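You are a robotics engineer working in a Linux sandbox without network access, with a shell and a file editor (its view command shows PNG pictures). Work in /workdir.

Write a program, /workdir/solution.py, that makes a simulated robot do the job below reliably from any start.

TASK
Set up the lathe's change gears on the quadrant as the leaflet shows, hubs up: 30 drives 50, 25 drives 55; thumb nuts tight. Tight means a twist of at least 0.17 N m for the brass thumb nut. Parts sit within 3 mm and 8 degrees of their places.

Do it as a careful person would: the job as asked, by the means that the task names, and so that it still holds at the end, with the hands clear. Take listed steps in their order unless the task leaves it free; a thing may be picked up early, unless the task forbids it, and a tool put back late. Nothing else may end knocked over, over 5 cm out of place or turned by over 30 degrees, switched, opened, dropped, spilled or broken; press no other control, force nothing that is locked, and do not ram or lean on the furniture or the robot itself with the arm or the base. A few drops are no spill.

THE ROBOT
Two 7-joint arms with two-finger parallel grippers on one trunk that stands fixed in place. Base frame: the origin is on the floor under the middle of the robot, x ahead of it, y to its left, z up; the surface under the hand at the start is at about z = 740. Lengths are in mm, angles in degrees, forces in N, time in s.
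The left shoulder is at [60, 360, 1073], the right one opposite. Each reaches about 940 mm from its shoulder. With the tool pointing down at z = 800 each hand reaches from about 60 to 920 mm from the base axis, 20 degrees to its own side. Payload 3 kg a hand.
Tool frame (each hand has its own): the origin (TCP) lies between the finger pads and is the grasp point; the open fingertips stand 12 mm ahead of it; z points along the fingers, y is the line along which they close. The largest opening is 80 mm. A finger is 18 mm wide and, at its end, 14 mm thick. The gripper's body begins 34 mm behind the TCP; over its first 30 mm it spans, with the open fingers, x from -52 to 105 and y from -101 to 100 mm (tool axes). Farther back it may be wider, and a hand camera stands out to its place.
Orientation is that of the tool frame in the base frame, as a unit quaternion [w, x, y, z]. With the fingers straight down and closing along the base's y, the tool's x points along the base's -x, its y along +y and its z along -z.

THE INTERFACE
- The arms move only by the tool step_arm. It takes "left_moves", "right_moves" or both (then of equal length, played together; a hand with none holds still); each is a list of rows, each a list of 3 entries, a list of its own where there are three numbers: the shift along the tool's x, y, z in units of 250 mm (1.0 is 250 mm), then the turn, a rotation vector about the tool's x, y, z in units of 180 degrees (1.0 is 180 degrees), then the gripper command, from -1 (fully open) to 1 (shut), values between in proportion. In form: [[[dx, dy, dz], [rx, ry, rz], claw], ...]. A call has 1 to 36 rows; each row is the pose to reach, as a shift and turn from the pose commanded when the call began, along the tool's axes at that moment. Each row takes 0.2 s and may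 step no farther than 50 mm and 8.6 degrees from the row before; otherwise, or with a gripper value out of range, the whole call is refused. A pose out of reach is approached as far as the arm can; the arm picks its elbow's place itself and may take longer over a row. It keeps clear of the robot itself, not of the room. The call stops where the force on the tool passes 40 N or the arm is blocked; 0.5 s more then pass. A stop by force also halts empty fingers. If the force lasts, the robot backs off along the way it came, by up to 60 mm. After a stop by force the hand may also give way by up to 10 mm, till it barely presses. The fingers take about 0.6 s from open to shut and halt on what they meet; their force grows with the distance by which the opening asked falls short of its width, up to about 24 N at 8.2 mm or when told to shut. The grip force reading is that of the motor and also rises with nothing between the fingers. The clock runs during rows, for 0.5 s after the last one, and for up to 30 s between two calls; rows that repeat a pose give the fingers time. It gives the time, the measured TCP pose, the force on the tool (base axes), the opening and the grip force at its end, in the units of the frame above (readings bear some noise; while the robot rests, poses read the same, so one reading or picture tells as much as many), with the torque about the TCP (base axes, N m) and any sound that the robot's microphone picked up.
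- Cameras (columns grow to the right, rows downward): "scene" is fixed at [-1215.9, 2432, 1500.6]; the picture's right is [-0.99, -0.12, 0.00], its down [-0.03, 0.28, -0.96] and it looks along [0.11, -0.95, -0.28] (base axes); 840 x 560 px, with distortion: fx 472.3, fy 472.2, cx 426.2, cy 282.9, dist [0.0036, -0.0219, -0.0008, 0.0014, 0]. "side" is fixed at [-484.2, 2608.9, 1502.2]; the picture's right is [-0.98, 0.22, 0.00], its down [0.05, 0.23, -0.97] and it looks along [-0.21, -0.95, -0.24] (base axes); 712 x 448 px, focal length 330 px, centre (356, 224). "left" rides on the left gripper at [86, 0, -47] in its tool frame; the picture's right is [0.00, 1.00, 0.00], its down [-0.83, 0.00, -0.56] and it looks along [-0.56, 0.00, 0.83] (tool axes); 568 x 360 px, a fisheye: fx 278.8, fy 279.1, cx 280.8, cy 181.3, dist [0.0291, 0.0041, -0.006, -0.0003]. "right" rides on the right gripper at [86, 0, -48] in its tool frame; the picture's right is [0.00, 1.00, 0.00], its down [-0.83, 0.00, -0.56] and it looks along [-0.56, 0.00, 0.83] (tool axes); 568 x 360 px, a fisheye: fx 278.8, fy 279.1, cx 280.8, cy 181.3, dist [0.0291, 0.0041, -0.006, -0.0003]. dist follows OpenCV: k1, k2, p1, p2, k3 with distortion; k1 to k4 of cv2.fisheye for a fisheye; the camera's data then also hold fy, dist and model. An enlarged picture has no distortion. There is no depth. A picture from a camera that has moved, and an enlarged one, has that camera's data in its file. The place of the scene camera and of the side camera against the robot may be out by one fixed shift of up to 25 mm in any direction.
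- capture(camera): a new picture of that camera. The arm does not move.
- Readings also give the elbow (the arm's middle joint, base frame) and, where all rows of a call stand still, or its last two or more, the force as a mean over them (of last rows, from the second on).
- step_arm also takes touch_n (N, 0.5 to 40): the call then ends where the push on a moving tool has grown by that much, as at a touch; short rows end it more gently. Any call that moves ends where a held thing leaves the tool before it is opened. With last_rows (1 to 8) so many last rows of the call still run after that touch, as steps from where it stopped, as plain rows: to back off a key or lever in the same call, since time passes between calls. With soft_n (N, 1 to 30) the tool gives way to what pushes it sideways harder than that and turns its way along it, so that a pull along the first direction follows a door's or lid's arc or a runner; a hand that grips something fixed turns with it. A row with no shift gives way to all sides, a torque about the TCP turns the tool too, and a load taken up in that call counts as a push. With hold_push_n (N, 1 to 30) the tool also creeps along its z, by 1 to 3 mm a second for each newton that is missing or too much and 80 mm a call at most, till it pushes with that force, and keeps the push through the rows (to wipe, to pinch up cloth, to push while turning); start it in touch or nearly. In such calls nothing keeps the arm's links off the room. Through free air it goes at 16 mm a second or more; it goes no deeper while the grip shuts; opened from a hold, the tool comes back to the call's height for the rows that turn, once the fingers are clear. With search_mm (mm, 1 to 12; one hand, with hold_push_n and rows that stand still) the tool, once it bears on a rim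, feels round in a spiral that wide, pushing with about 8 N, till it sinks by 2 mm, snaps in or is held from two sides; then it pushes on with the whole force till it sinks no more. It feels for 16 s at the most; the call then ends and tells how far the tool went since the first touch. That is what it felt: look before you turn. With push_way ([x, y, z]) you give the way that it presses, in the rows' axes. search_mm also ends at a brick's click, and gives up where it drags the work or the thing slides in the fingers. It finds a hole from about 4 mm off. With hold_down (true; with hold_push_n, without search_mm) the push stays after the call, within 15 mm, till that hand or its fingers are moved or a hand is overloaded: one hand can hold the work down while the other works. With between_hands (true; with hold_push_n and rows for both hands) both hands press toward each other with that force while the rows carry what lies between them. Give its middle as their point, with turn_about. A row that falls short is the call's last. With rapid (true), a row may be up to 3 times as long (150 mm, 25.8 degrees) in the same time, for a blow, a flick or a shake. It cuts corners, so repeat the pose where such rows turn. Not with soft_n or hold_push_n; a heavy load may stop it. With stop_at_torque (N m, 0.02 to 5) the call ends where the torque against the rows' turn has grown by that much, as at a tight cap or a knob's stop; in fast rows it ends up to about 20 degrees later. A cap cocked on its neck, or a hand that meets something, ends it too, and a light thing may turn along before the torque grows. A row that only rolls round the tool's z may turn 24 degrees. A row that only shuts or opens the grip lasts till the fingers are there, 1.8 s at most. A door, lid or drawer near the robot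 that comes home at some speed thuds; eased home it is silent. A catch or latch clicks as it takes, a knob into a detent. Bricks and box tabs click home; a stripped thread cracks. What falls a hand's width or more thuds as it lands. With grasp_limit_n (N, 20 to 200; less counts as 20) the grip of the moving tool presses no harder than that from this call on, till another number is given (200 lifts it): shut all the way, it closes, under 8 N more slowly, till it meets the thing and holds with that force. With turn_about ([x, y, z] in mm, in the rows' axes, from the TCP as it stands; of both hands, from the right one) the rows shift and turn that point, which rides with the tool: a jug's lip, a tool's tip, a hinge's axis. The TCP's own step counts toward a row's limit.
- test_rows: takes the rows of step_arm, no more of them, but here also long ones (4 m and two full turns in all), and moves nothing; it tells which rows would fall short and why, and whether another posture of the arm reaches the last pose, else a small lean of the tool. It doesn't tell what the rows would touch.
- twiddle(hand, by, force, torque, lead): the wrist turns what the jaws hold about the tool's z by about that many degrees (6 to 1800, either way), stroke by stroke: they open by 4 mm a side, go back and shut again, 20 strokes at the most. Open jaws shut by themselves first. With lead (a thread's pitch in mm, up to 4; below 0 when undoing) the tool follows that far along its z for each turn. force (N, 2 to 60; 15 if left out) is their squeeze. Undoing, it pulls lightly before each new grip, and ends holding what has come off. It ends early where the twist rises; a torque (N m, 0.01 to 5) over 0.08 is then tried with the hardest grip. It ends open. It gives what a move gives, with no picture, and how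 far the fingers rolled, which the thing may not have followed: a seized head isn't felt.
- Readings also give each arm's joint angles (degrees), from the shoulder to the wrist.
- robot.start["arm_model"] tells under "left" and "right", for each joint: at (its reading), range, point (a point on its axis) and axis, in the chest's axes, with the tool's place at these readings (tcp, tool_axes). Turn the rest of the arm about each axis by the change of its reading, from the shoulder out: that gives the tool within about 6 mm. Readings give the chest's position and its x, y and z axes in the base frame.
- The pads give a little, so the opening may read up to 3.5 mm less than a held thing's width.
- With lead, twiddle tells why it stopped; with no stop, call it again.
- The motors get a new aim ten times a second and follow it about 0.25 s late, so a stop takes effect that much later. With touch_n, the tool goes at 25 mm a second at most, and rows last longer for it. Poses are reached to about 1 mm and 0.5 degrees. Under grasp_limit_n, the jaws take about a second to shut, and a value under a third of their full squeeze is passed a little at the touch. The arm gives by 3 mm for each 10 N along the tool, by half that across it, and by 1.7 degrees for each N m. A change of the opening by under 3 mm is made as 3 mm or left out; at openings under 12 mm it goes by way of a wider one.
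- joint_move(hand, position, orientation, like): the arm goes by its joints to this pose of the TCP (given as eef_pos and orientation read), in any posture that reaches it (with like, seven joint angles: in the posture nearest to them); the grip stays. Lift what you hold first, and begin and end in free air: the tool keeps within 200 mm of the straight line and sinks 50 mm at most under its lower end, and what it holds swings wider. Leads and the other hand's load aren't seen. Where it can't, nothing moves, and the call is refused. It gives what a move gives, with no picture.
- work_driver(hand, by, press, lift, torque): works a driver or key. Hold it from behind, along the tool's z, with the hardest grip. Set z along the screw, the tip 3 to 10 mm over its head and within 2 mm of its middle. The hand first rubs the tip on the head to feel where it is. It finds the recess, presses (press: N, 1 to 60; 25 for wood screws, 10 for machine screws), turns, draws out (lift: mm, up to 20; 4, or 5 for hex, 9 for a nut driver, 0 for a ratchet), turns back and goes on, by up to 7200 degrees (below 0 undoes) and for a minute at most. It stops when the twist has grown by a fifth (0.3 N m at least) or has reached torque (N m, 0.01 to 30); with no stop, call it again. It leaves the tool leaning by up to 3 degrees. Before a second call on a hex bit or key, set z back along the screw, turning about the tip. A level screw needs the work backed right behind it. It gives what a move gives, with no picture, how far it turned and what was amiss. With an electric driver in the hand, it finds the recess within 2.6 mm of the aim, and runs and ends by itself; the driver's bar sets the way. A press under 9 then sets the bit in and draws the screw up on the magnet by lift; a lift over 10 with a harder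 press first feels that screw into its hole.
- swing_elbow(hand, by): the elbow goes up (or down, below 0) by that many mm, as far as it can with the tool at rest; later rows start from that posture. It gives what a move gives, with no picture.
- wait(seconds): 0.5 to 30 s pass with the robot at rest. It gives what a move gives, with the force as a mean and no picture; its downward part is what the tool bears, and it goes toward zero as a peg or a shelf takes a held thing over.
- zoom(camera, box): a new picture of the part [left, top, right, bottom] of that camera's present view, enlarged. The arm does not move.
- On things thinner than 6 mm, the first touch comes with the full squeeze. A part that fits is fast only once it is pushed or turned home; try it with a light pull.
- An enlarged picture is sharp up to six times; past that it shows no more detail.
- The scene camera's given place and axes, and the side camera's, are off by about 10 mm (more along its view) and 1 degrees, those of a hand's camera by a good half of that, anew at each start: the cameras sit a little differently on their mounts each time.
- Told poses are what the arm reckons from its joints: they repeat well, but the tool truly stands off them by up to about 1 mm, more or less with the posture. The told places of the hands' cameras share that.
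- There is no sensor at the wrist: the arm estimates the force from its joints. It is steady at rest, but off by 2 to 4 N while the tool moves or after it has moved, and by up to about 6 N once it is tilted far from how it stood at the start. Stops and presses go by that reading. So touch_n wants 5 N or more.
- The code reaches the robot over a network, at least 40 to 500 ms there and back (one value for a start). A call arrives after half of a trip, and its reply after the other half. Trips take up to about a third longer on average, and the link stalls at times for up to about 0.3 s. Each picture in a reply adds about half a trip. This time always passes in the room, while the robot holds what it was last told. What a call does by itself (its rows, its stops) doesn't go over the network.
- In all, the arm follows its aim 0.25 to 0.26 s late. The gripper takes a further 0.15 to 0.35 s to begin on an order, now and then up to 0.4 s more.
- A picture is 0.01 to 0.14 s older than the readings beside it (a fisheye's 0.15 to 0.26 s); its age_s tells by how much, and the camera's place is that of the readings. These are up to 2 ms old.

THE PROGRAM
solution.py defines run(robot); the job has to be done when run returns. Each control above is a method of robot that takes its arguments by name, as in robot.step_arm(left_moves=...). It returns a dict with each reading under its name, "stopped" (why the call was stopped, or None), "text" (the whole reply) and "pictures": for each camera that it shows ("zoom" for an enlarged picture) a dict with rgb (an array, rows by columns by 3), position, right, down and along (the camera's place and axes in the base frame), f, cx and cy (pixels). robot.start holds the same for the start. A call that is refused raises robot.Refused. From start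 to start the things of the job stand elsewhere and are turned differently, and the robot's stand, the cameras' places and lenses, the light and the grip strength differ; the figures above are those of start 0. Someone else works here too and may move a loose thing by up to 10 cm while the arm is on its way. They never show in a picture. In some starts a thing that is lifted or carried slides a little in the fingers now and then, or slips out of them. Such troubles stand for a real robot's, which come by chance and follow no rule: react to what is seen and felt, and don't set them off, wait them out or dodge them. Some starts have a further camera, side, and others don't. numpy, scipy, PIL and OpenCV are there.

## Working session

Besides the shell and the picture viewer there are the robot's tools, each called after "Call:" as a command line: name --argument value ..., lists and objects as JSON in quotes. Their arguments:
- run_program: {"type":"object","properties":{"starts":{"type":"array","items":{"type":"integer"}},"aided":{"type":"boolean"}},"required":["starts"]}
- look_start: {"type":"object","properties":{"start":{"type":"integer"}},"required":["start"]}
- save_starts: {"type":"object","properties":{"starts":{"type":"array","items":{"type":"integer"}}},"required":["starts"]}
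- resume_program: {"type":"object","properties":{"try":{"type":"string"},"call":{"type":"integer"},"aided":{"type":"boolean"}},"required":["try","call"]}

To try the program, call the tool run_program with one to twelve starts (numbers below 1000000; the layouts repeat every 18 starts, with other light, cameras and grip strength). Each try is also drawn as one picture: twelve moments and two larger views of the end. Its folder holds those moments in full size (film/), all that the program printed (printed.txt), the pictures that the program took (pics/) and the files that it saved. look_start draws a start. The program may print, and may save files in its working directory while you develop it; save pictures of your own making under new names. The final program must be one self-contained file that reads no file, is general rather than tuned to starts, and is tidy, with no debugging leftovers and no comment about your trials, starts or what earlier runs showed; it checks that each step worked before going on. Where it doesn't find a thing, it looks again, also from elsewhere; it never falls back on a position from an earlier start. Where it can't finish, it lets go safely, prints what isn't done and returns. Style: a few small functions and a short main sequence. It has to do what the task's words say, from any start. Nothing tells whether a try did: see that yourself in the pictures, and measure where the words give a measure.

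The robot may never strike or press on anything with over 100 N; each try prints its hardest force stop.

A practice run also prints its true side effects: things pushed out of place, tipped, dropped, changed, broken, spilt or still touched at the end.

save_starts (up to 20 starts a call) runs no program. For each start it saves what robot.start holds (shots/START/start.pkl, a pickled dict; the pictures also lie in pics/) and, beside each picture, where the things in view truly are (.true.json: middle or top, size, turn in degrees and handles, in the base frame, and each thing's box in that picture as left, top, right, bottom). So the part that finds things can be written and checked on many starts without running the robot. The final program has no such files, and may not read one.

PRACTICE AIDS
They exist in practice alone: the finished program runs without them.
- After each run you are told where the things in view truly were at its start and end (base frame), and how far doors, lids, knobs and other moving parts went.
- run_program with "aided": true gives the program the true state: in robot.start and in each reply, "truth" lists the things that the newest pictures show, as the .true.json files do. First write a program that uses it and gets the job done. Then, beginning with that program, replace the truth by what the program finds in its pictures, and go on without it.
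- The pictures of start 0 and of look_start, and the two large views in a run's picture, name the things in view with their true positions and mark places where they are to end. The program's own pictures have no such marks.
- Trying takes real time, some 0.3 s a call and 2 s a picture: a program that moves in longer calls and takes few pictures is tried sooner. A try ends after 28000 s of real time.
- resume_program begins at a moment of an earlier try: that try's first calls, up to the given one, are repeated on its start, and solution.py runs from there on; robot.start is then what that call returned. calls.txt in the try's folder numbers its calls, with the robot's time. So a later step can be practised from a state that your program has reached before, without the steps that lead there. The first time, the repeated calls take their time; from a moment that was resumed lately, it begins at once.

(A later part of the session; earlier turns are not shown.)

```bash
cd /workdir; cat src/a_head.py src/c_hand.py
```

```text
"""Sets up a lathe's change gears on the quadrant, in the order of the leaflet.

Lengths are in mm and angles in degrees, in the robot's base frame unless said otherwise.
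"""
from contextlib import suppress
from dataclasses import dataclass, replace

import cv2
import numpy as np
from scipy.ndimage import binary_erosion, binary_propagation, maximum_filter, uniform_filter1d
from scipy.optimize import least_squares
from scipy.spatial.transform import Rotation

UP = np.array([0.0, 0.0, 1.0])
BENCH_Z = 740.0


@dataclass(frozen=True)
class Kind:
    """A ring-shaped part; the pads reach `grip` down its wall. A gear's radius and wall are those of its hub."""
    name: str
    radius: float
    bevel: float
    bore: float
    bore_bevel: float
    wall: float
    height: float
    grip: float
    teeth: int = 0

    @property
    def outer(self):
        return MODULE * (self.teeth / 2 + 1) if self.teeth else self.radius


MODULE = 1.25
GEARS = {n: Kind(f"{n} tooth gear", 11.5, 0.4, 6.2, 1.0, 9.0, 17.0, 7.6, n) for n in (25, 30, 40, 50, 55)}
SPACER = Kind("spacer", 11.0, 0.4, 6.2, 1.0, 16.6, 17.0, 10.0)
WASHER = Kind("washer", 12.0, 0.4, 4.3, 0.5, 3.6, 4.0, 3.4)
NUT = Kind("thumb nut", 12.0, 0.6, 4.2, 0.7, 11.4, 12.0, 10.0)
NUT_LEAD = 1.25
SNUG, TIGHT, HARD = 0.1, 0.18, 0.27  # twists in N m

# The quadrant, measured from the middle of its plate's face; x points away from the labels.
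STUDS = {"spindle": (-7.0, 45.45), "middle": (14.2, 0.0), "leadscrew": (-7.0, -45.45)}
PLATE = (55.0, 100.0)
LABELS = [(-44.7, 57.0), (-44.7, -57.0)]
LABEL = (5.5, 28.0)
COLLAR_Z, COLLAR_RADIUS = 17.2, 9.75
STUD_Z, STUD_FACE = 67.4, 3.12
ARM_Z = 11.0
BOARD_X, BOARD_Y, BOARD_Z = (-155.0, 115.0), (-320.0, 320.0), -14.2
PEGS = [(-105.0, y, -1.0) for y in (85.0, 145.0, 205.0)]
LEAFLET_X, LEAFLET_LEAN = 130.0, 0.7
CLOTH_Z = BENCH_Z + 80

STEPS = [(GEARS[30], "spindle"), (SPACER, "leadscrew"), (GEARS[50], "middle"),
         (SPACER, "spindle"), (GEARS[25], "middle"), (GEARS[55], "leadscrew")]
STEPS += [(kind, stud) for kind in (WASHER, NUT) for stud in STUDS]
MESHES_WITH = {GEARS[50]: (GEARS[30], "spindle"), GEARS[55]: (GEARS[25], "middle")}


class Setback(Exception):
    """A step went wrong and may be tried again."""


class Lost(Setback):
    """A part is not where it should be, but can't be far from the given place."""

    def __init__(self, message, place):
        super().__init__(message)
        self.place = place


class NoBite(Setback):
    """A nut turns on its stud without coming to bear."""


# ---------------------------------------------------------------- geometry

def unit(v):
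    return v / np.linalg.norm(v, axis=-1, keepdims=True)


def turn(vector):
    return Rotation.from_rotvec(vector, degrees=True).as_matrix()


def angle_between(a, b):
    return np.degrees(np.arccos(np.clip(unit(a) @ unit(b), -1, 1)))


def heading(v):
    return np.degrees(np.arctan2(v[1], v[0]))


def across(axis):
    """Two unit vectors square to the axis; for an upright axis, the base's x and y."""
    first = unit(np.cross([0, 1, 0] if abs(axis[1]) < 0.9 else [1, 0, 0], axis))
    return first, np.cross(axis, first)


def spokes(axis, count):
    first, second = across(axis)
    angles = np.arange(count)[:, None] * 2 * np.pi / count
    return np.cos(angles) * first + np.sin(angles) * second


def attitude(yaw, pitch=0.0):
    """Tool axes with the fingers down; a positive pitch raises the camera's side."""
    return turn([0, 0, yaw]) @ np.diag([-1.0, 1.0, -1.0]) @ turn([0, pitch, 0])


# ---------------------------------------------------------------- the hands

TIP, PAD = 12.4, 9.0
CAMERA = np.array([86.0, 0.0, -47.3])
CRUISE_Z = 866.0
UPPER_ARM, FOREARM = 326.0, 393.0
# A shelf runs along the wall beside the right shoulder, so that elbow stays low and ahead.
STEEPEST_UPPER_ARM = {"left": 105.0, "right": 72.0}
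PARKING = {"left": (450.0, 380.0, 1000.0), "right": (750.0, -370.0, 875.0)}


class Hand(Body):
    """One arm with its gripper and camera, and the quadrant as this arm reckons it."""

    def __init__(self, robot, name):
        self.robot, self.name = robot, name
        self.side = 1 if name == "left" else -1
        self.shoulder = np.add(robot.start["chest position"], robot.start["arm_model"][name]["point"][0])
        self.read(robot.start)
        self.lens = robot.start["pictures"][name]
        self.camera_axes = self.axes.T @ self.told_axes(self.lens)
        self.camera_place = CAMERA @ self.camera_axes
        self.camera_turn = np.eye(3)
        self.opening = 80.0
        self.quadrant = None
        self.held = None

    @staticmethod
    def told_axes(raw):
        return np.stack([raw["right"], raw["down"], raw["along"]], 1)

    def read(self, reply):
        w, x, y, z = reply[self.name + "_orientation"]
        self.axes = Rotation.from_quat([x, y, z, w]).as_matrix()
        self.origin = np.array(reply[self.name + "_eef_pos"])
        self.width = reply[self.name + "_gripper_width"]
        wound = heading(self.origin - self.shoulder) + self.side * reply[self.name + "_joint angles"][6]
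        self.yaw = wound + (heading(self.axes[:, 1]) - 90 - wound + 180) % 360 - 180
        self.pitch = np.degrees(np.arctan2(self.axes[2, 0], -self.axes[2, 2]))
        return reply

    def play(self, poses, **options):
        """Runs through the poses and tells whether it was stopped on the way."""
        rows = [[list(self.local(position) / 250), list(Rotation.from_matrix(self.axes.T @ axes).as_rotvec() / np.pi),
                 1 - self.opening / 40] for position, axes in poses]
        stopped = self.read(self.robot.step_arm(**{self.name + "_moves": rows}, **options))["stopped"]
        if self.held and (self.width < 12 or "left the tool" in (stopped or "")):
            kind, self.held = self.held.kind, None
            raise Lost(f"the {kind.name} is not between the fingers", self.origin)
        return bool(stopped)

    def move(self, position, yaw=None, pitch=None, within=3.0):
        """Goes smoothly through free air."""
        goal = np.r_[position, self.yaw if yaw is None else yaw, self.pitch if pitch is None else pitch]
        for _ in range(3):
            start = np.r_[self.origin, self.yaw, self.pitch]
            way = goal - start
            count = int(1.5 * max(np.linalg.norm(way[:3]) / (25 if self.held else 45), np.linalg.norm(way[3:]) / 8)) + 2
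            times = np.r_[np.arange(1, count + 1) / count, 1]
            path = start + (times ** 2 * (3 - 2 * times))[:, None] * way
            for leg in np.array_split(path, count // 36 + 1):
                if self.play([(pose[:3], attitude(*pose[3:])) for pose in leg]):
                    raise Setback(f"the {self.name} hand met something on its way")
            if np.linalg.norm(self.origin - position) < within:
                return
        raise Setback(f"the {self.name} hand fell short of its aim")

    def feel_to(self, position, axes, speed=20.0, touch=11.0):
        """Goes straight and slowly till it is there or is held up; gives the distance that is left."""
        count = min(35, int(np.linalg.norm(position - self.origin) / (0.2 * speed)) + 1)
        path = [*np.linspace(self.origin, position, count + 1)[1:], position]
        self.play([(point, axes) for point in path], touch_n=touch)
        return np.linalg.norm(self.origin - position)

    def rise(self):
        """Goes straight up till the hand is above the studs."""
        if self.origin[2] < CRUISE_Z - 3:
            self.move(np.r_[self.origin[:2], CRUISE_Z])

    def travel(self, position, yaw, pitch, within=80.0):
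        self.rise()
        self.move(position, yaw, pitch, within)

    def park(self):
        if np.linalg.norm(self.origin - PARKING[self.name]) > 10:
            self.travel(np.array(PARKING[self.name]), 0, 0)

    def set_jaws(self, opening):
        self.opening = opening
        self.play([(self.origin, self.axes)] * 4)

    def twist(self, by, torque, **options):
        """Turns what is between the jaws clockwise, and tells whether the twist rose to that torque."""
        stopped = self.read(self.robot.twiddle(hand=self.name, by=by, torque=torque, **options))["stopped"]
        return "torque asked for" in (stopped or "")

    def reaches(self, position, yaw, pitch, spare=8.0):
        """Whether the arm is long enough, its elbow stays low enough and its wrist can roll that far."""
        tool = attitude(yaw, pitch)[:, 2]
        flange = position - 207 * tool - self.shoulder
        wrist = flange - 88 * unit(flange - (flange @ tool) * tool)
        span = np.linalg.norm(wrist)
        if not 250 < span < UPPER_ARM + FOREARM - spare:
            return False
        bend = np.arccos((UPPER_ARM ** 2 + span ** 2 - FOREARM ** 2) / (2 * UPPER_ARM * span))
        steepness = np.degrees(bend + np.arcsin(wrist[2] / span))
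        return steepness < STEEPEST_UPPER_ARM[self.name] and -150 < self.side * (yaw - heading(flange)) < 95

    def picture(self, raw, told=None):
        told = self.told_axes(raw) if told is None else told
        return Picture(raw, self.origin + told @ self.camera_place, told @ self.camera_turn)

    def look(self):
        return self.picture(self.robot.capture(camera=self.name)["pictures"][self.name])

    def zoom(self, point, radius):
        """An enlarged picture of the ball of that radius about the point."""
        view = self.picture(self.lens, self.axes @ self.camera_axes)
        size = np.array(view.image.shape[1::-1])
        rim = view.project(point + radius * spokes(unit(point - view.origin), 12))
        low, high = rim.min(0), rim.max(0)
        grow = np.maximum(0, 45 - (high - low) / 2)
        box = [int(v) for v in (*np.clip(low - grow, 0, size - 30), *np.clip(high + grow, 30, size))]
        return self.picture(self.robot.zoom(camera=self.name, box=box)["pictures"]["zoom"])

    def view(self, point, distance, yaw, pitch, slant):
        """Goes where the camera sees the point at that slant from straight down, or as near as it reaches."""
        ray = turn([0, 0, yaw]) @ turn([0, -slant, 0]) @ -UP
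        place = point - distance * ray - attitude(yaw, pitch) @ CAMERA
        place[2] = max(place[2], CRUISE_Z)
        ways = [unit((place - self.shoulder) * [1, 1, 0]) * step for step in sorted(range(-300, 300, 5), key=abs)]
        self.travel(next((place + way for way in ways if self.reaches(place + way, yaw, pitch, 20)), place), yaw, pitch)


def locate_quadrant(hand):
    """Looks over the bench, from more places if need be, till the quadrant is seen."""
    for place in [(520, 150, 1030), (600, 280, 1000), (560, 0, 1000), (400, 200, 1000)]:
        hand.travel(np.array(place), 0, 0)
        for spot in blue_spots(hand.look()):
            guess = Quadrant(spot - ARM_Z * UP, np.eye(3))
            picture = hand.zoom(guess.origin, 140)
            guess, _ = fit_quadrant(picture, guess, 40, range(-180, 180, 3))
            guess, share = fit_quadrant(picture, guess.levelled(), 20)
            if share > 0.6:
                return guess.levelled()
    raise Setback("the quadrant is not to be seen")


def calibrate(hand, guess):
    """Finds the camera's true mount and the quadrant's place from views of it all round."""
    toward = heading(guess.origin - hand.shoulder)
    views = []
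    for swing, pitch, slant in [(0, 0, 25), (-55, 0, 25), (-25, -22, 45), (20, 18, 12), (55, 0, 25), (0, -10, 35)]:
        hand.view(guess.origin, 215, toward + swing, pitch, slant)
        picture = hand.zoom(guess.origin + 10 * UP, 105)
        seen, share = fit_quadrant(picture, guess, 30)
        if share > 0.5:
            normals = find_edges(picture, *seen.outline(picture), 0.5)
            views.append((hand.origin, picture.axes @ hand.camera_turn.T, normals @ picture.axes))
    if len(views) < 4:
        raise Setback(f"the {hand.name} camera saw too little of the quadrant")

    def quadrant(values):
        return guess.moved([*values[6:9], 0, 0, values[9]])

    def misfit(values):
        points = quadrant(values).outline(picture)[0]
        return np.concatenate([((points - tool - told @ values[:3]) @ told @ turn(values[3:6]) * normals).sum(1)
                               for tool, told, normals in views])

    values = least_squares(misfit, np.r_[hand.camera_place, np.zeros(7)]).x
    values = least_squares(misfit, values, loss="cauchy", f_scale=0.2).x
    hand.camera_place, hand.camera_turn = values[:3], turn(values[3:6])
    hand.quadrant = replace(quadrant(values), bare=False)
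```

```bash
cd /workdir; cat src/d_bench.py
```

```text
# ---------------------------------------------------------------- what lies on the bench

def sheet(xs, ys, z):
    x, y = np.meshgrid(xs, ys)
    return np.c_[x.ravel(), y.ravel(), np.full(x.size, z)]


def fixture_points():
    """Points on the board's rim, the pegs, the quadrant's plate and arm, and the leaflet, in the quadrant's frame."""
    along, over = np.arange(*BOARD_Y, 6), np.arange(*BOARD_X, 6)
    plate = [np.linspace(-half, half, int(half / 3)) for half in PLATE]
    points = [sheet(BOARD_X, along, BOARD_Z), sheet(over, BOARD_Y, BOARD_Z), sheet(*plate, 0.0),
              sheet(np.linspace(-22, 22, 6), np.linspace(-70, 62, 16), ARM_Z)]
    points += [peg + 4 * spokes(UP, 6) for peg in PEGS]
    points += [sheet(LEAFLET_X + LEAFLET_LEAN * rise, along[::2], rise - 24) for rise in range(0, 200, 12)]
    return np.vstack(points)


class Bench:
    """The two hands, the loose parts that they have seen, and the parts on the studs (in the quadrant's frame)."""

    def __init__(self, robot):
        self.hands = [Hand(robot, "left"), Hand(robot, "right")]
        self.busy = self.hands[0]
        self.loose = []
        self.stacks = {stud: [] for stud in STUDS}
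        self.cloth = np.zeros((0, 3))

    @property
    def quadrant(self):
        return self.hands[0].quadrant

    def make_way_for(self, hand):
        for other in self.hands:
            if other is not hand:
                other.park()
        self.busy = hand

    def seat(self, stud):
        """The height over the quadrant's plate at which the next part on that stud will rest."""
        return COLLAR_Z + sum(part.kind.height for part in self.stacks[stud])

    def obstacles(self, near, without=None):
        """Points on all that the gripper has to keep clear of there, but for one loose part."""
        points = [fixture_points()]
        for stud in STUDS:
            points += [[*STUDS[stud], z] + 6 * spokes(UP, 8) for z in np.linspace(COLLAR_Z, STUD_Z, 8)]
            points += [part.rims() for part in self.stacks[stud]]
        points = np.vstack([self.quadrant.place(np.vstack(points)), self.cloth,
                            *(part.rims() for part in self.loose if part is not without)])
        return points[np.linalg.norm((points - near)[:, :2], axis=1) < 170]

    def scan(self, hand, centre, wanted=None, swing=0.0, slant=10.0, height=20.0, least=3.0):
        """Looks down on the bench round that place, and notes the parts that lie there at about that height."""
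        self.make_way_for(hand)
        hand.opening = 80.0
        hand.view(np.r_[centre[:2], BENCH_Z], 330, swing, 25 - slant, slant)
        picture = hand.look()
        grid = ground_grid(centre, (130, 250), BENCH_Z + height, 1.5)
        duster = grid[::6, ::6][cloth(picture, grid)[::6, ::6]]
        skipped = [*duster, *(hand.quadrant.stud(stud, z) for stud in STUDS for z in np.linspace(COLLAR_Z, STUD_Z, 6))]
        if not wanted:
            self.cloth = np.vstack([self.cloth, duster * [1, 1, 0] + CLOTH_Z * UP])
            skipped += [hand.quadrant.place([x, y + k * 12, 0]) for x, y in LABELS for k in range(-2, 3)]
        skipped += [part.origin for part in self.loose if part.kind == wanted or not part.fallen]
        for spot in [*odd_spots(picture, grid, 9, least)[:30], *odd_spots(picture, grid, 18, 4.0)[:10]]:
            aside = np.linalg.norm(np.cross(np.array(skipped) - spot, unit(spot - picture.origin)), axis=1)
            if aside.min() > 16 and hand.quadrant.local(spot)[0] < LEAFLET_X + 15:
                self.note(identify(hand.zoom(spot, 50), spot, wanted))
                skipped.append(spot)

    def note(self, part):
        """Takes a part into the list, in place of any that it must be or that it has replaced."""
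        if part:
            self.loose = [other for other in self.loose if np.linalg.norm(other.origin - part.origin) > 18
                          and not (part.kind.teeth and other.kind == part.kind)] + [part]

    def forget(self, parts):
        self.loose = [part for part in self.loose if part not in parts]

    def survey(self, wanted=None, how=()):
        """Scans the whole bench, or only till a part of the wanted kind is known."""
        for hand in self.hands:
            for x in (0, -220):
                if not self.known(wanted):
                    self.scan(hand, self.quadrant.place([x, 190 * hand.side, 0]), wanted, *how)

    def known(self, kind):
        return [part for part in self.loose if part.kind == kind]

    def seek(self, kind):
        """The loose parts of that kind; where none is known, it looks again, and then from other sides."""
        for how in [(), (35, 25, 35, 1.8), (-35, 25, 15, 1.8), (0, 15, 60, 1.8)]:
            self.survey(kind, how)
        if not self.known(kind):
            raise Setback(f"no {kind.name} is to be seen")
        return self.known(kind)

    def free_spot(self):
        """The clearest place on the mat before the board; both hands reach there."""
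        spots = sheet(np.arange(-260, -200, 15) + self.quadrant.origin[0], np.arange(-90, 91, 15), BENCH_Z)
        others = self.obstacles(spots.mean(0))
        others = np.vstack([others, *(part.rims() for part in self.loose)])
        return spots[np.linalg.norm((spots[:, None] - others)[..., :2], axis=-1).min(1).argmax()]


# ---------------------------------------------------------------- planning a hold

JAW_ROOM = 13.0
PAD_GIVE = 1.2
LEAST_CLEARANCE = 1.0
PITCHES = (-24, 48)  # beyond these the gripper would touch the bench


def clearance(points, position, axes, opening):
    """How far the points stay from the gripper while it comes in along its fingers."""
    x, y, z = ((points - position) @ axes).T
    y, jaw = np.abs(y), opening / 2
    blocks = [(-PAD, PAD, jaw, jaw + 14, TIP), (-11, 11, jaw, jaw + 26, -7), (-22, 22, 0, 103, -34),
              (-52, 0, 0, 17, -45), (70, 114, 0, 14, -49), (0, 114, 0, 14, -60)]
    return min(np.max([x0 - x, x - x1, y0 - y, y - y1, z - end], axis=0).min(initial=99)
               for x0, x1, y0, y1, end in blocks)


def tip_depth(axes, up=UP):
    """How far the fingertips' lowest corners are under the TCP."""
    lean = np.radians(angle_between(-axes[:, 2], up))
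    return TIP * np.cos(lean) + PAD * np.sin(lean)


def grasp_point(part, axes):
    """Where the TCP goes so that the pads take the part's wall and their tips stay off what is under it."""
    if part.fallen:
        return np.r_[part.origin[:2], part.underside()[2] + 2.5 + tip_depth(axes)]
    on_peg = part.kind == WASHER and part.foot[2] > BENCH_Z + 13
    return part.origin + part.axis * (tip_depth(axes, part.axis) - part.kind.grip - 1.2 * on_peg)


def plan_pick(bench, hand, part, stud):
    """The best (merit, yaw, pitch) for this hand to take the part with, as squarely as it can; or None."""
    points = bench.obstacles(part.origin, part)
    toward = heading(part.origin - hand.shoulder)
    axis = part.axis if abs(part.axis[2]) < 0.992 else UP * np.sign(part.axis[2])
    plans = []
    for yaw in range(-120, 121, 4):
        ahead, aside, _ = axis @ attitude(yaw)
        if abs(aside) > 0.05:
            continue
        square = (np.degrees(np.arctan2(-ahead, axis[2])) - 70) % 360 - 290
        pitches = {*range(PITCHES[0], 30, 3), np.clip(square, PITCHES[0], 30)}
        for pitch in sorted(pitches, key=lambda pitch: abs(pitch - square)):
            axes, lean = attitude(yaw, pitch), abs(pitch - square)
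            position = grasp_point(part, axes)
            if (lean < 46 or part.fallen) and hand.reaches(position, yaw, pitch):
                room = clearance(points, position, axes, 2 * part.kind.radius + JAW_ROOM)
                if room > LEAST_CLEARANCE:
                    direct = lean < 1 and hand.reaches(hand.quadrant.stud(stud), toward, 0)
                    plans.append((min(room, 8) + 8 * direct - 0.2 * lean - 0.02 * abs(yaw - toward), yaw, pitch))
                    break
    return max(plans, default=None)


def upright_pitch(held):
    """The tool's pitch at which a part held like that stands upright."""
    return (np.degrees(np.arctan2(held.axis[0], -held.axis[2])) + 90) % 360 - 90


def stance(held, spot, axes):
    """Where the TCP is when the held part, or else the fingertips, come down on that spot."""
    underside = Body(np.zeros(3), axes).carry(held).underside()
    return spot - np.r_[underside[:2], min(underside[2], -tip_depth(axes))]


def plan_place(bench, hand, spot, pitch):
    """The yaw with which the hand best puts what it holds on that spot, or None."""
    points = bench.obstacles(spot)
    toward = heading(spot - hand.shoulder)
    plans = []
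    for yaw in range(-100, 101, 4):
        axes = attitude(yaw, pitch)
        position = stance(hand.held, spot, axes)
        if hand.reaches(position, yaw, pitch):
            room = clearance(points, position, axes, 2 * hand.held.kind.radius + JAW_ROOM)
            if room > LEAST_CLEARANCE:
                plans.append((min(room, 4) - 0.02 * abs(yaw) - 0.005 * abs(yaw - toward), yaw))
    return max(plans)[1] if plans else None
```

```bash
cd /workdir; cat src/e_job.py
```

```text
# ---------------------------------------------------------------- taking and putting down

def sight_part(hand, part):
    """The part as the camera now sees it, near where it was."""
    if part.axis[2] < -0.5:
        return sight_part(hand, part.turned()).turned()
    reach = 22 if part.fallen else 10
    picture = hand.zoom(part.origin, part.kind.outer + reach + 2)
    seen, match = find_part(picture, leanings(picture, part.origin, part.kind), reach)
    seen = count_teeth(picture, seen)
    if not seen or seen.kind != part.kind or match < SURE:
        raise Lost(f"the {part.kind.name} is no longer where it lay", part.origin)
    return seen


def straddle(hand, part, yaw, pitch):
    """Brings the open fingers down beside the part's wall."""
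    axes = attitude(yaw, pitch)
    position = grasp_point(part, axes)
    hand.opening = 2 * part.kind.radius + JAW_ROOM
    hand.travel(position + axes[:, 2] * max(CRUISE_Z - position[2], 30) / axes[2, 2], yaw, pitch, 3)
    hand.move(position - 24 * axes[:, 2], yaw, pitch)
    if hand.feel_to(position, axes) > 2.5 and hand.feel_to(position, axes) > 2.5:
        raise Lost(f"the fingers met something beside the {part.kind.name}", part.origin)


def pick(bench, parts, stud):
    """Takes the handiest of these parts, with the hand that suits it best, and gives that hand."""
    kind = parts[0].kind
    options = [(plan_pick(bench, hand, part, stud) or (-np.linalg.norm(part.origin - hand.shoulder), 0, 0), hand, part)
               for part in parts for hand in bench.hands]
    (_, yaw, pitch), hand, part = max(options, key=lambda option: option[0])
    bench.make_way_for(hand)
    bench.forget([part])
    hand.opening = 2 * kind.radius + JAW_ROOM
    hand.view(part.origin, 165, yaw, pitch, 33 - pitch)
    part = sight_part(hand, part)
    plan = plan_pick(bench, hand, part, stud)
    if not plan:
        bench.note(part)
        raise Setback(f"the {hand.name} hand does not get at the {kind.name}")
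    straddle(hand, part, *plan[1:])
    hand.held = hand.adopt(part)
    hand.set_jaws(0.0)
    if abs(hand.width + PAD_GIVE - 2 * kind.radius) > 2.5:
        let_go(hand)
        raise Lost(f"the fingers did not close on the {kind.name}'s wall", part.origin)
    hand.rise()
    return hand


def check_hold(hand):
    """Sees how the part now sits between the fingers."""
    kind = hand.held.kind
    held = hand.carry(hand.held)
    picture = hand.zoom(held.origin, kind.outer + 7)
    sight = unit(held.origin - picture.origin)
    guesses = [replace(held, origin=held.origin + depth * sight, axes=turn(lean * hand.axes[:, 1]) @ held.axes)
               for depth in (0, -4, 4) for lean in (0, -5, 5, -10, 10, -15, 15)]
    seen, _ = find_part(picture, guesses, 8)
    if not seen:
        raise Setback(f"the {kind.name} is not to be seen in the hand")
    hand.held = hand.adopt(read_teeth(picture, seen)[0] if kind.teeth else seen)


def bring_over(hand, foot, height, yaw, pitch):
    """Holds the part with its foot that high over the given place."""
    hand.move(foot + height * UP - attitude(yaw, pitch) @ hand.held.foot, yaw, pitch)


def let_go(hand):
    kind, hand.held = hand.held.kind, None
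    hand.set_jaws(2 * kind.radius + JAW_ROOM)
    hand.rise()


def set_aside(bench, hand):
    """Puts the held part on the mat: upright if it can be tipped that far, else on its side, else on its top."""
    spot, need = bench.free_spot(), upright_pitch(hand.held)
    settled = need - (0 if need < 95 else 90 if need < 158 else 180)
    pitch = np.clip(settled, *PITCHES)
    yaw = plan_place(bench, hand, spot, pitch) or 0
    position = stance(hand.held, spot, attitude(yaw, pitch))
    hand.move(np.r_[position[:2], CRUISE_Z], yaw, 0)
    hand.move(position + 15 * UP, yaw, pitch)
    hand.feel_to(position - UP, attitude(yaw, pitch), speed=10, touch=7)
    part = Body(spot, attitude(yaw, settled)).carry(hand.held)
    bench.note(replace(part, origin=part.origin + spot - part.underside()))
    let_go(hand)


# ---------------------------------------------------------------- the work at the studs

def mesh_turn(bench, hand, stud, axes, miss):
    """The least turn that brings the held gear's teeth over the gaps of its mate, or that part of a pitch beside."""
    if hand.held.kind not in MESHES_WITH:
        return 0.0
    mate_kind, mate_stud = MESHES_WITH[hand.held.kind]
    mate = hand.quadrant.carry(next(part for part in bench.stacks[mate_stud] if part.kind == mate_kind))
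    line = heading(hand.quadrant.stud(stud) - hand.quadrant.stud(mate_stud))
    teeth = hand.held.kind.teeth
    mate_phase = (heading(mate.axes[:, 0]) - line) * mate_kind.teeth / 360
    own_phase = (heading(axes @ hand.held.axes[:, 0]) - line - 180) * teeth / 360
    return ((miss - mate_phase - own_phase) % 1 - 0.5) * 360 / teeth


def sight_quadrant(hand):
    """The quadrant as the camera sees it from here, which takes out this posture's error."""
    picture = hand.zoom(hand.quadrant.place([-25, 0, 10]), 90)
    seen, share = fit(picture, hand.quadrant, (1, 1, 0.5, 0.01, 0.01, 0.2), (2, 1.2, 0.7, 0.5))
    return seen if share > 0.4 else hand.quadrant


def lower_onto(bench, hand, stud, yaw):
    """Lowers the held part over the stud down to its seat; a nut, to the start of the thread."""
    kind = hand.held.kind
    for miss in (0, 1 / 3, -1 / 3):
        bring_over(hand, hand.quadrant.stud(stud), 20, yaw, 0)
        quadrant = sight_quadrant(hand)
        check_hold(hand)
        pitch = upright_pitch(hand.held)
        meshed = yaw + mesh_turn(bench, hand, stud, attitude(yaw, pitch), miss)
        axes = attitude(meshed, pitch)
        bring_over(hand, quadrant.stud(stud), 4, meshed, pitch)
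        above = hand.origin
        seat = quadrant.stud(stud, STUD_Z - 6 if kind == NUT else bench.seat(stud)) - axes @ hand.held.foot
        if any(hand.feel_to(seat, axes, speed=8 if kind == NUT else 20) < 3.5 for _ in range(2)):
            return
        hand.move(above)
    raise Setback(f"the {kind.name} does not go down the {stud} stud")


def put_on(bench, parts, stud):
    """Takes one of these parts to the stud, if it can be held upright there; a nut is left between the jaws."""
    kind = parts[0].kind
    hand = pick(bench, parts, stud)
    if upright_pitch(hand.held) > 45:
        raise Setback(f"the {kind.name} has to be turned up")
    check_hold(hand)
    pitch = upright_pitch(hand.held)
    yaw = plan_place(bench, hand, hand.quadrant.stud(stud, bench.seat(stud)), pitch)
    if yaw is None or abs(pitch) > (3 if kind == NUT else 15):
        raise Setback(f"the {kind.name} needs a better hold")
    lower_onto(bench, hand, stud, yaw)
    if kind != NUT:
        let_go(hand)


def wring(hand, stud):
    """Turns the shut jaws slowly till they slip on the nut's knurl, which twists it as hard as they can."""
    hand.move(hand.quadrant.stud(stud, STUD_Z + TIP - NUT.grip + 1), 45, 0)
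    hand.set_jaws(0.0)
    for _ in range(6):
        hand.play([(hand.origin, hand.axes @ turn([0, 0, angle])) for angle in np.linspace(0, 13, 36)])
    hand.set_jaws(2 * NUT.radius + JAW_ROOM)


def tighten(hand, stud):
    """Runs the nut between the jaws down its thread, and turns it till it is felt to be tight."""
    hand.held, hand.opening = None, 2 * NUT.radius + JAW_ROOM
    for _ in range(3):
        if not any(hand.twist(1100, SNUG, lead=NUT_LEAD) for _ in range(4)):
            raise NoBite(f"the {NUT.name} does not bite on the {stud} stud")
        if hand.twist(60, HARD):
            return
        wring(hand, stud)
        if any(hand.twist(by, TIGHT) for by in (40, 50, 60)):
            return
    print(f"Not sure: the fingers slip on the {stud} stud's nut before its full twist is felt.")


def inspect(bench, kind, stud):
    """The part of that kind that is seen on the stud, on top of its stack or caught above it; or None."""
    hand = bench.busy
    expected = hand.quadrant.stud(stud, bench.seat(stud) + kind.height)
    guesses = [Part(expected + rise * UP, np.eye(3), kind) for rise in range(0, 14, 2)]
    for yaw in (0, 40 * hand.side):
        hand.view(expected, 165, yaw, 0, 35)
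        picture = hand.zoom(expected + 4 * UP, kind.outer + 14)
        part = count_teeth(picture, fit_part(picture, guesses, (0.3, 0.3, 2, 0.5, 0.5, 1))[0])
        if part and part.kind == kind:
            return part
    return None


def is_home(bench, part, stud):
    return bool(part) and abs(bench.busy.quadrant.local(part.foot)[2] - bench.seat(stud) - 0.5) < 2.5


def attempt(bench, kind, stud, on_stud):
    """One try at a step of the leaflet, going on from the part that is on the stud already, if there is one."""
    if not on_stud:
        put_on(bench, bench.seek(kind), stud)
    elif on_stud.fallen or kind != NUT and not is_home(bench, on_stud, stud):
        put_on(bench, [on_stud], stud)
    elif kind == NUT:
        straddle(bench.busy, on_stud, 0, 0)
    if kind == NUT:
        tighten(bench.busy, stud)
    part = inspect(bench, kind, stud)
    if not is_home(bench, part, stud):
        raise Lost(f"the {kind.name} is not home on the {stud} stud", bench.quadrant.stud(stud))
    bench.stacks[stud].append(bench.busy.quadrant.adopt(part))


def free_hand(bench):
    bench.busy.rise()
    if bench.busy.held:
        set_aside(bench, bench.busy)


def recover(bench, kind, stud, trouble):
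    """Frees the hand, looks round for a part that has gone astray, and gives the part that is on the stud, if any.

    A nut that is down but does not bite is to go on the other way up.
    """
    print(f"Trying again: {trouble}.")
    free_hand(bench)
    if isinstance(trouble, Lost):
        bench.scan(bench.busy, trouble.place, kind)
    part = inspect(bench, kind, stud)
    return part.turned() if isinstance(trouble, NoBite) and is_home(bench, part, stud) else part


def mount(bench, kind, stud):
    """Does one step of the leaflet, trying again where something goes wrong."""
    trouble = None
    for _ in range(12):
        try:
            return attempt(bench, kind, stud, trouble and recover(bench, kind, stud, trouble))
        except Setback as setback:
            trouble = setback
    raise trouble


# ---------------------------------------------------------------- the job

def prepare(bench):
    """Finds the quadrant, sets each hand's camera right by it, and looks for the parts."""
    left, right = bench.hands
    right.move(np.array([680.0, -200.0, 900.0]), 0, 0)
    bench.make_way_for(left)
    calibrate(left, locate_quadrant(left))
    bench.make_way_for(right)
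    calibrate(right, replace(left.quadrant, bare=True))
    bench.survey()


def run(robot):
    bench, to_do = Bench(robot), list(STEPS)
    try:
        prepare(bench)
        while to_do:
            mount(bench, *to_do[0])
            del to_do[0]
    except (Setback, robot.Refused) as trouble:
        print(f"Stopped: {trouble}. Not done:", ", ".join(f"{kind.name} on the {stud} stud" for kind, stud in to_do))
        with suppress(Setback, robot.Refused):
            free_hand(bench)
    with suppress(Setback, robot.Refused):
        bench.make_way_for(None)
```

Call:
resume_program --try "033_start13" --call 288

```text
start 13: the program crashed; ended at 941 s after 20 calls; force stops 0; side effects: none; picture: runs/034_start13/film.png
truly, at the start (base frame, mm): twenty five tooth gear middle [713.0, -89.0, 757.0], turned -18.0 degrees; thirty tooth gear middle [774.0, 201.0, 757.0], turned -138.0 degrees; fifty tooth gear middle [586.0, 360.0, 757.0], turned 128.0 degrees; fifty five tooth gear middle [740.0, -195.0, 757.0], turned -90.0 degrees; bronze spacer middle [498.0, 183.0, 748.0], turned -25.0 degrees; bronze spacer middle [752.0, 345.0, 757.0], turned 82.0 degrees; black stud washer middle [585.0, 260.0, 759.0], turned -90.0 degrees; black stud washer middle [585.0, 200.0, 759.0], turned -90.0 degrees; black stud washer middle [585.0, 140.0, 759.0], turned -90.0 degrees; brass thumb nut middle [527.0, -154.0, 751.0], turned 105.0 degrees; brass thumb nut middle [501.0, 87.0, 746.0], turned -99.0 degrees; brass thumb nut middle [507.0, 20.0, 746.0], turned -86.0 degrees; gear quadrant middle [690.0, 55.0, 790.0], turned -90.0 degrees; gear kit board middle [670.0, 55.0, 751.0], turned -90.0 degrees; forty tooth gear middle [645.0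, -195.0, 757.0], turned -90.0 degrees; yellow duster middle [678.0, 525.0, 766.0], its own corners [[653.0, 480.0, 741.0], [568.0, 539.0, 744.0], [713.0, 518.0, 810.0], [729.0, 438.0, 747.0]], 19% lying open
truly, at the end (base frame, mm): twenty five tooth gear middle [703.0, 55.0, 806.0], turned -63.0 degrees; thirty tooth gear middle [682.0, 101.0, 789.0], turned -130.0 degrees; fifty tooth gear middle [703.0, 55.0, 789.0], turned 78.0 degrees; fifty five tooth gear middle [682.0, 10.0, 806.0], turned -94.0 degrees; bronze spacer middle [682.0, 10.0, 789.0], turned -2.0 degrees; bronze spacer middle [682.0, 101.0, 806.0], turned 99.0 degrees; black stud washer middle [682.0, 10.0, 817.0], turned -79.0 degrees; black stud washer middle [703.0, 56.0, 817.0], turned -80.0 degrees; black stud washer middle [682.0, 102.0, 817.0], turned -140.0 degrees; brass thumb nut middle [429.0, 75.0, 746.0], turned 106.0 degrees; brass thumb nut middle [682.0, 101.0, 825.0], turned -80.0 degrees; brass thumb nut middle [703.0, 55.0, 825.0], turned -78.0 degrees; forty tooth gear middle [645.0, -195.0, 757.0], turned -90.0 degrees; yellow duster middle [678.0, 525.0, 766.0], its own corners [[653.0, 480.0, 741.0], [568.0, 539.0, 744.0], [713.0, 518.0, 810.0], [729.0, 438.0, 747.0]], 19% lying open; gear quadrant middle [689.0, 55.0, 790.0], turned -90.0 degrees; gear kit board middle [670.0, 55.0, 751.0], turned -90.0 degrees
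^^^^^^^^^^^^^^^^^^^^^^^^^^^^^^^^^^^^^^^^^^^^^^^^^^^^^^^^^^^^^^^^^^^^^^^^^^^^^^^^^^^^^^^^^^^^^^^^^^^^^^^^^^^^^^^^^^^^^^^^^^^^^^^^^^^^^^^^^^^^^^^^^^^^^^^^^^^^^^^^^^^^^^^^^^^^^^^^^^^^^^^^^^^^^^^^^^^^^^^^^^^^^^^^^^^^^^^^^^^^^^^^^^^^^^^^^^^^^^^^^^^^^^^^^^^^^^^^^^^^^^^^^^^^^^^^^^^^^^^^^^^^^^^^^^^^^^^^^^^^^^^^^^^^^^^^^^^^^^^^^^^^^^^^^^^^^^^^^^^^^^^^^^^^^^^^^^^^^^^^^^^^^^^^^^^^^^^^^^^^^^^^^^^^^^^^^^^^^^^^^^^^^^^^^^^^^^^^^^^^^^^^^^^^^^^^^^^^^^^^^^^^^^^^^^^^^^^^^^^^^^^^^^^^^^^^^^^^^^^^^^^^^^^^^^^^^^^^^^^^^^^^^^^^^^^^^^^^^^^^^^^^^^^^^^^^^^^^^^^^^^^^^^^^^^^^^^^^^^^^^^^^^^^^^^^^^^^^^^^^^^^^^^^^^^^^^^^^^^^^^^^^^^^^^^^^^^^^^^^^^^^^^^^^^^^^^^^^^^^^^^^^^^^^^^^^^^^^^^^^^^^^^^^^^^^^^^^^^^^^^^^^^^^^^^^^^^^^^^^^^^^^^^^^^^^^^^^^^^^^^^^^^^^^^^^^^^^^^^^^^^^^^^^^^^^^^^^^^^^^^^^^^^^^^^^^^^^^^^^^^^^^^^^^^^^^^^^^^^^^^^^^^^^^^^^^^^^^^^^^^^^^^^^^^^^^^^^^^^^^^^^^^^^^^^^^^^^^^^^^^^^^^^^^^^^^^^^^^^^^^^^^^^^^^^^^^^^^^^^^^^^^^^^^^^^^^^^^^^^^^^^^^^^^^^^^^^^^^^^^^^^^^^^^^^^^^^^^^^^^^^^^^^^^^^^^^^^^^^^^^^^^^^^^^^^^^^^^^^^^^^^^^^^^^^^^^^^^^^^^^^^^^^^^^^^^^^^^^^^^^^^^^^^^^^^^^^^^^^^^^^^^^^^^^^^^^^^^^^^^^^^^^^^^^^^^^^^^^^^^^^^^^^^^^^^^^^^^^^^^^^^^^^^^^^^^^^^^^^^^^^^^^^^^^^^^^^^^^^^^^^^^^^^^^^^^^^^^^^^^^^^^^^^^^^^^^^^^^^^^^^^^^^^^^^^^^^^^^^^^^^^^^^^^^^^^^^^^^^^^^^^^^^^^^^^^^^^^^^^^^^^^^^^^^^^^^^^^^^^^^^^^^^^^^^^^^^^^^^^^^^^^^^^^^^^^^^^^^^^^^^^^^^^^^^^^^^^^^^^^^^^^^^^^^^^^^^^^^^^^^^^^^^^^^^^^^^^^^^^^^^^^^^^^^^^^^^^^^^^^^^^^^^^^^^^^^^^^^^^^^^^^^^^^^^^^^^^^^^^^^^^^^^^^^^^^^^^^^^^^^^^^^^^^^^^^^^^^^^^^^^^^^^^^^^^^^^^^^^^^^^^^^^^^^^^^^^^^^^^^^^^^^^^^^^^^^^^^^^^^^^^^^^^^^^^^^^^^^^^^^^^^^^^^^^^^^^^^^^^^^^^^^^^^^^^^^^^^^^^^^^^^^^^^^^^^^^^^^^^^^^^^^^^^^^^^^^^^^^^^^^^^^^^^^^^^^^^^^^^^^^^^^^^^^^^^^^^^^^^^^^^^^^^^^^^^^^^^^^^^^^^^^^^^^^^^^^^^^^^^^^^^^^^^^^^^^^^^^^^^^^^^^^^^^^^^^^^^^^^^^^^^^^^^^^^^^^^^^^^^^^^^^^^^^^^^^^^^^^^^^^^^^^^^^^^^^^^^^^^^^^^^^^^^^^^^^^^^^^^^^^^^^^^^^^^^^^^^^^^^^^^^^^^^^^^^^^^^
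  File "solution.py", line 1144, in work
    bench.make_way_for(None)
    ~~~~~~~~~~~~~~~~~~^^^^^^
  File "solution.py", line 659, in make_way_for
    other.park()
    ~~~~~~~~~~^^
  File "solution.py", line 533, in park
    self.travel(np.array(PARKING[self.name]), 0, 0)
    ~~~~~~~~~~~^^^^^^^^^^^^^^^^^^^^^^^^^^^^^^^^^^^^
  File "solution.py", line 529, in travel
    self.move(position, yaw, pitch, within)
    ~~~~~~~~~^^^^^^^^^^^^^^^^^^^^^^^^^^^^^^
  File "solution.py", line 510, in move
    raise Setback(f"the {self.name} hand met something on its way")
<run_path>.Setback: the right hand met something on its way
```

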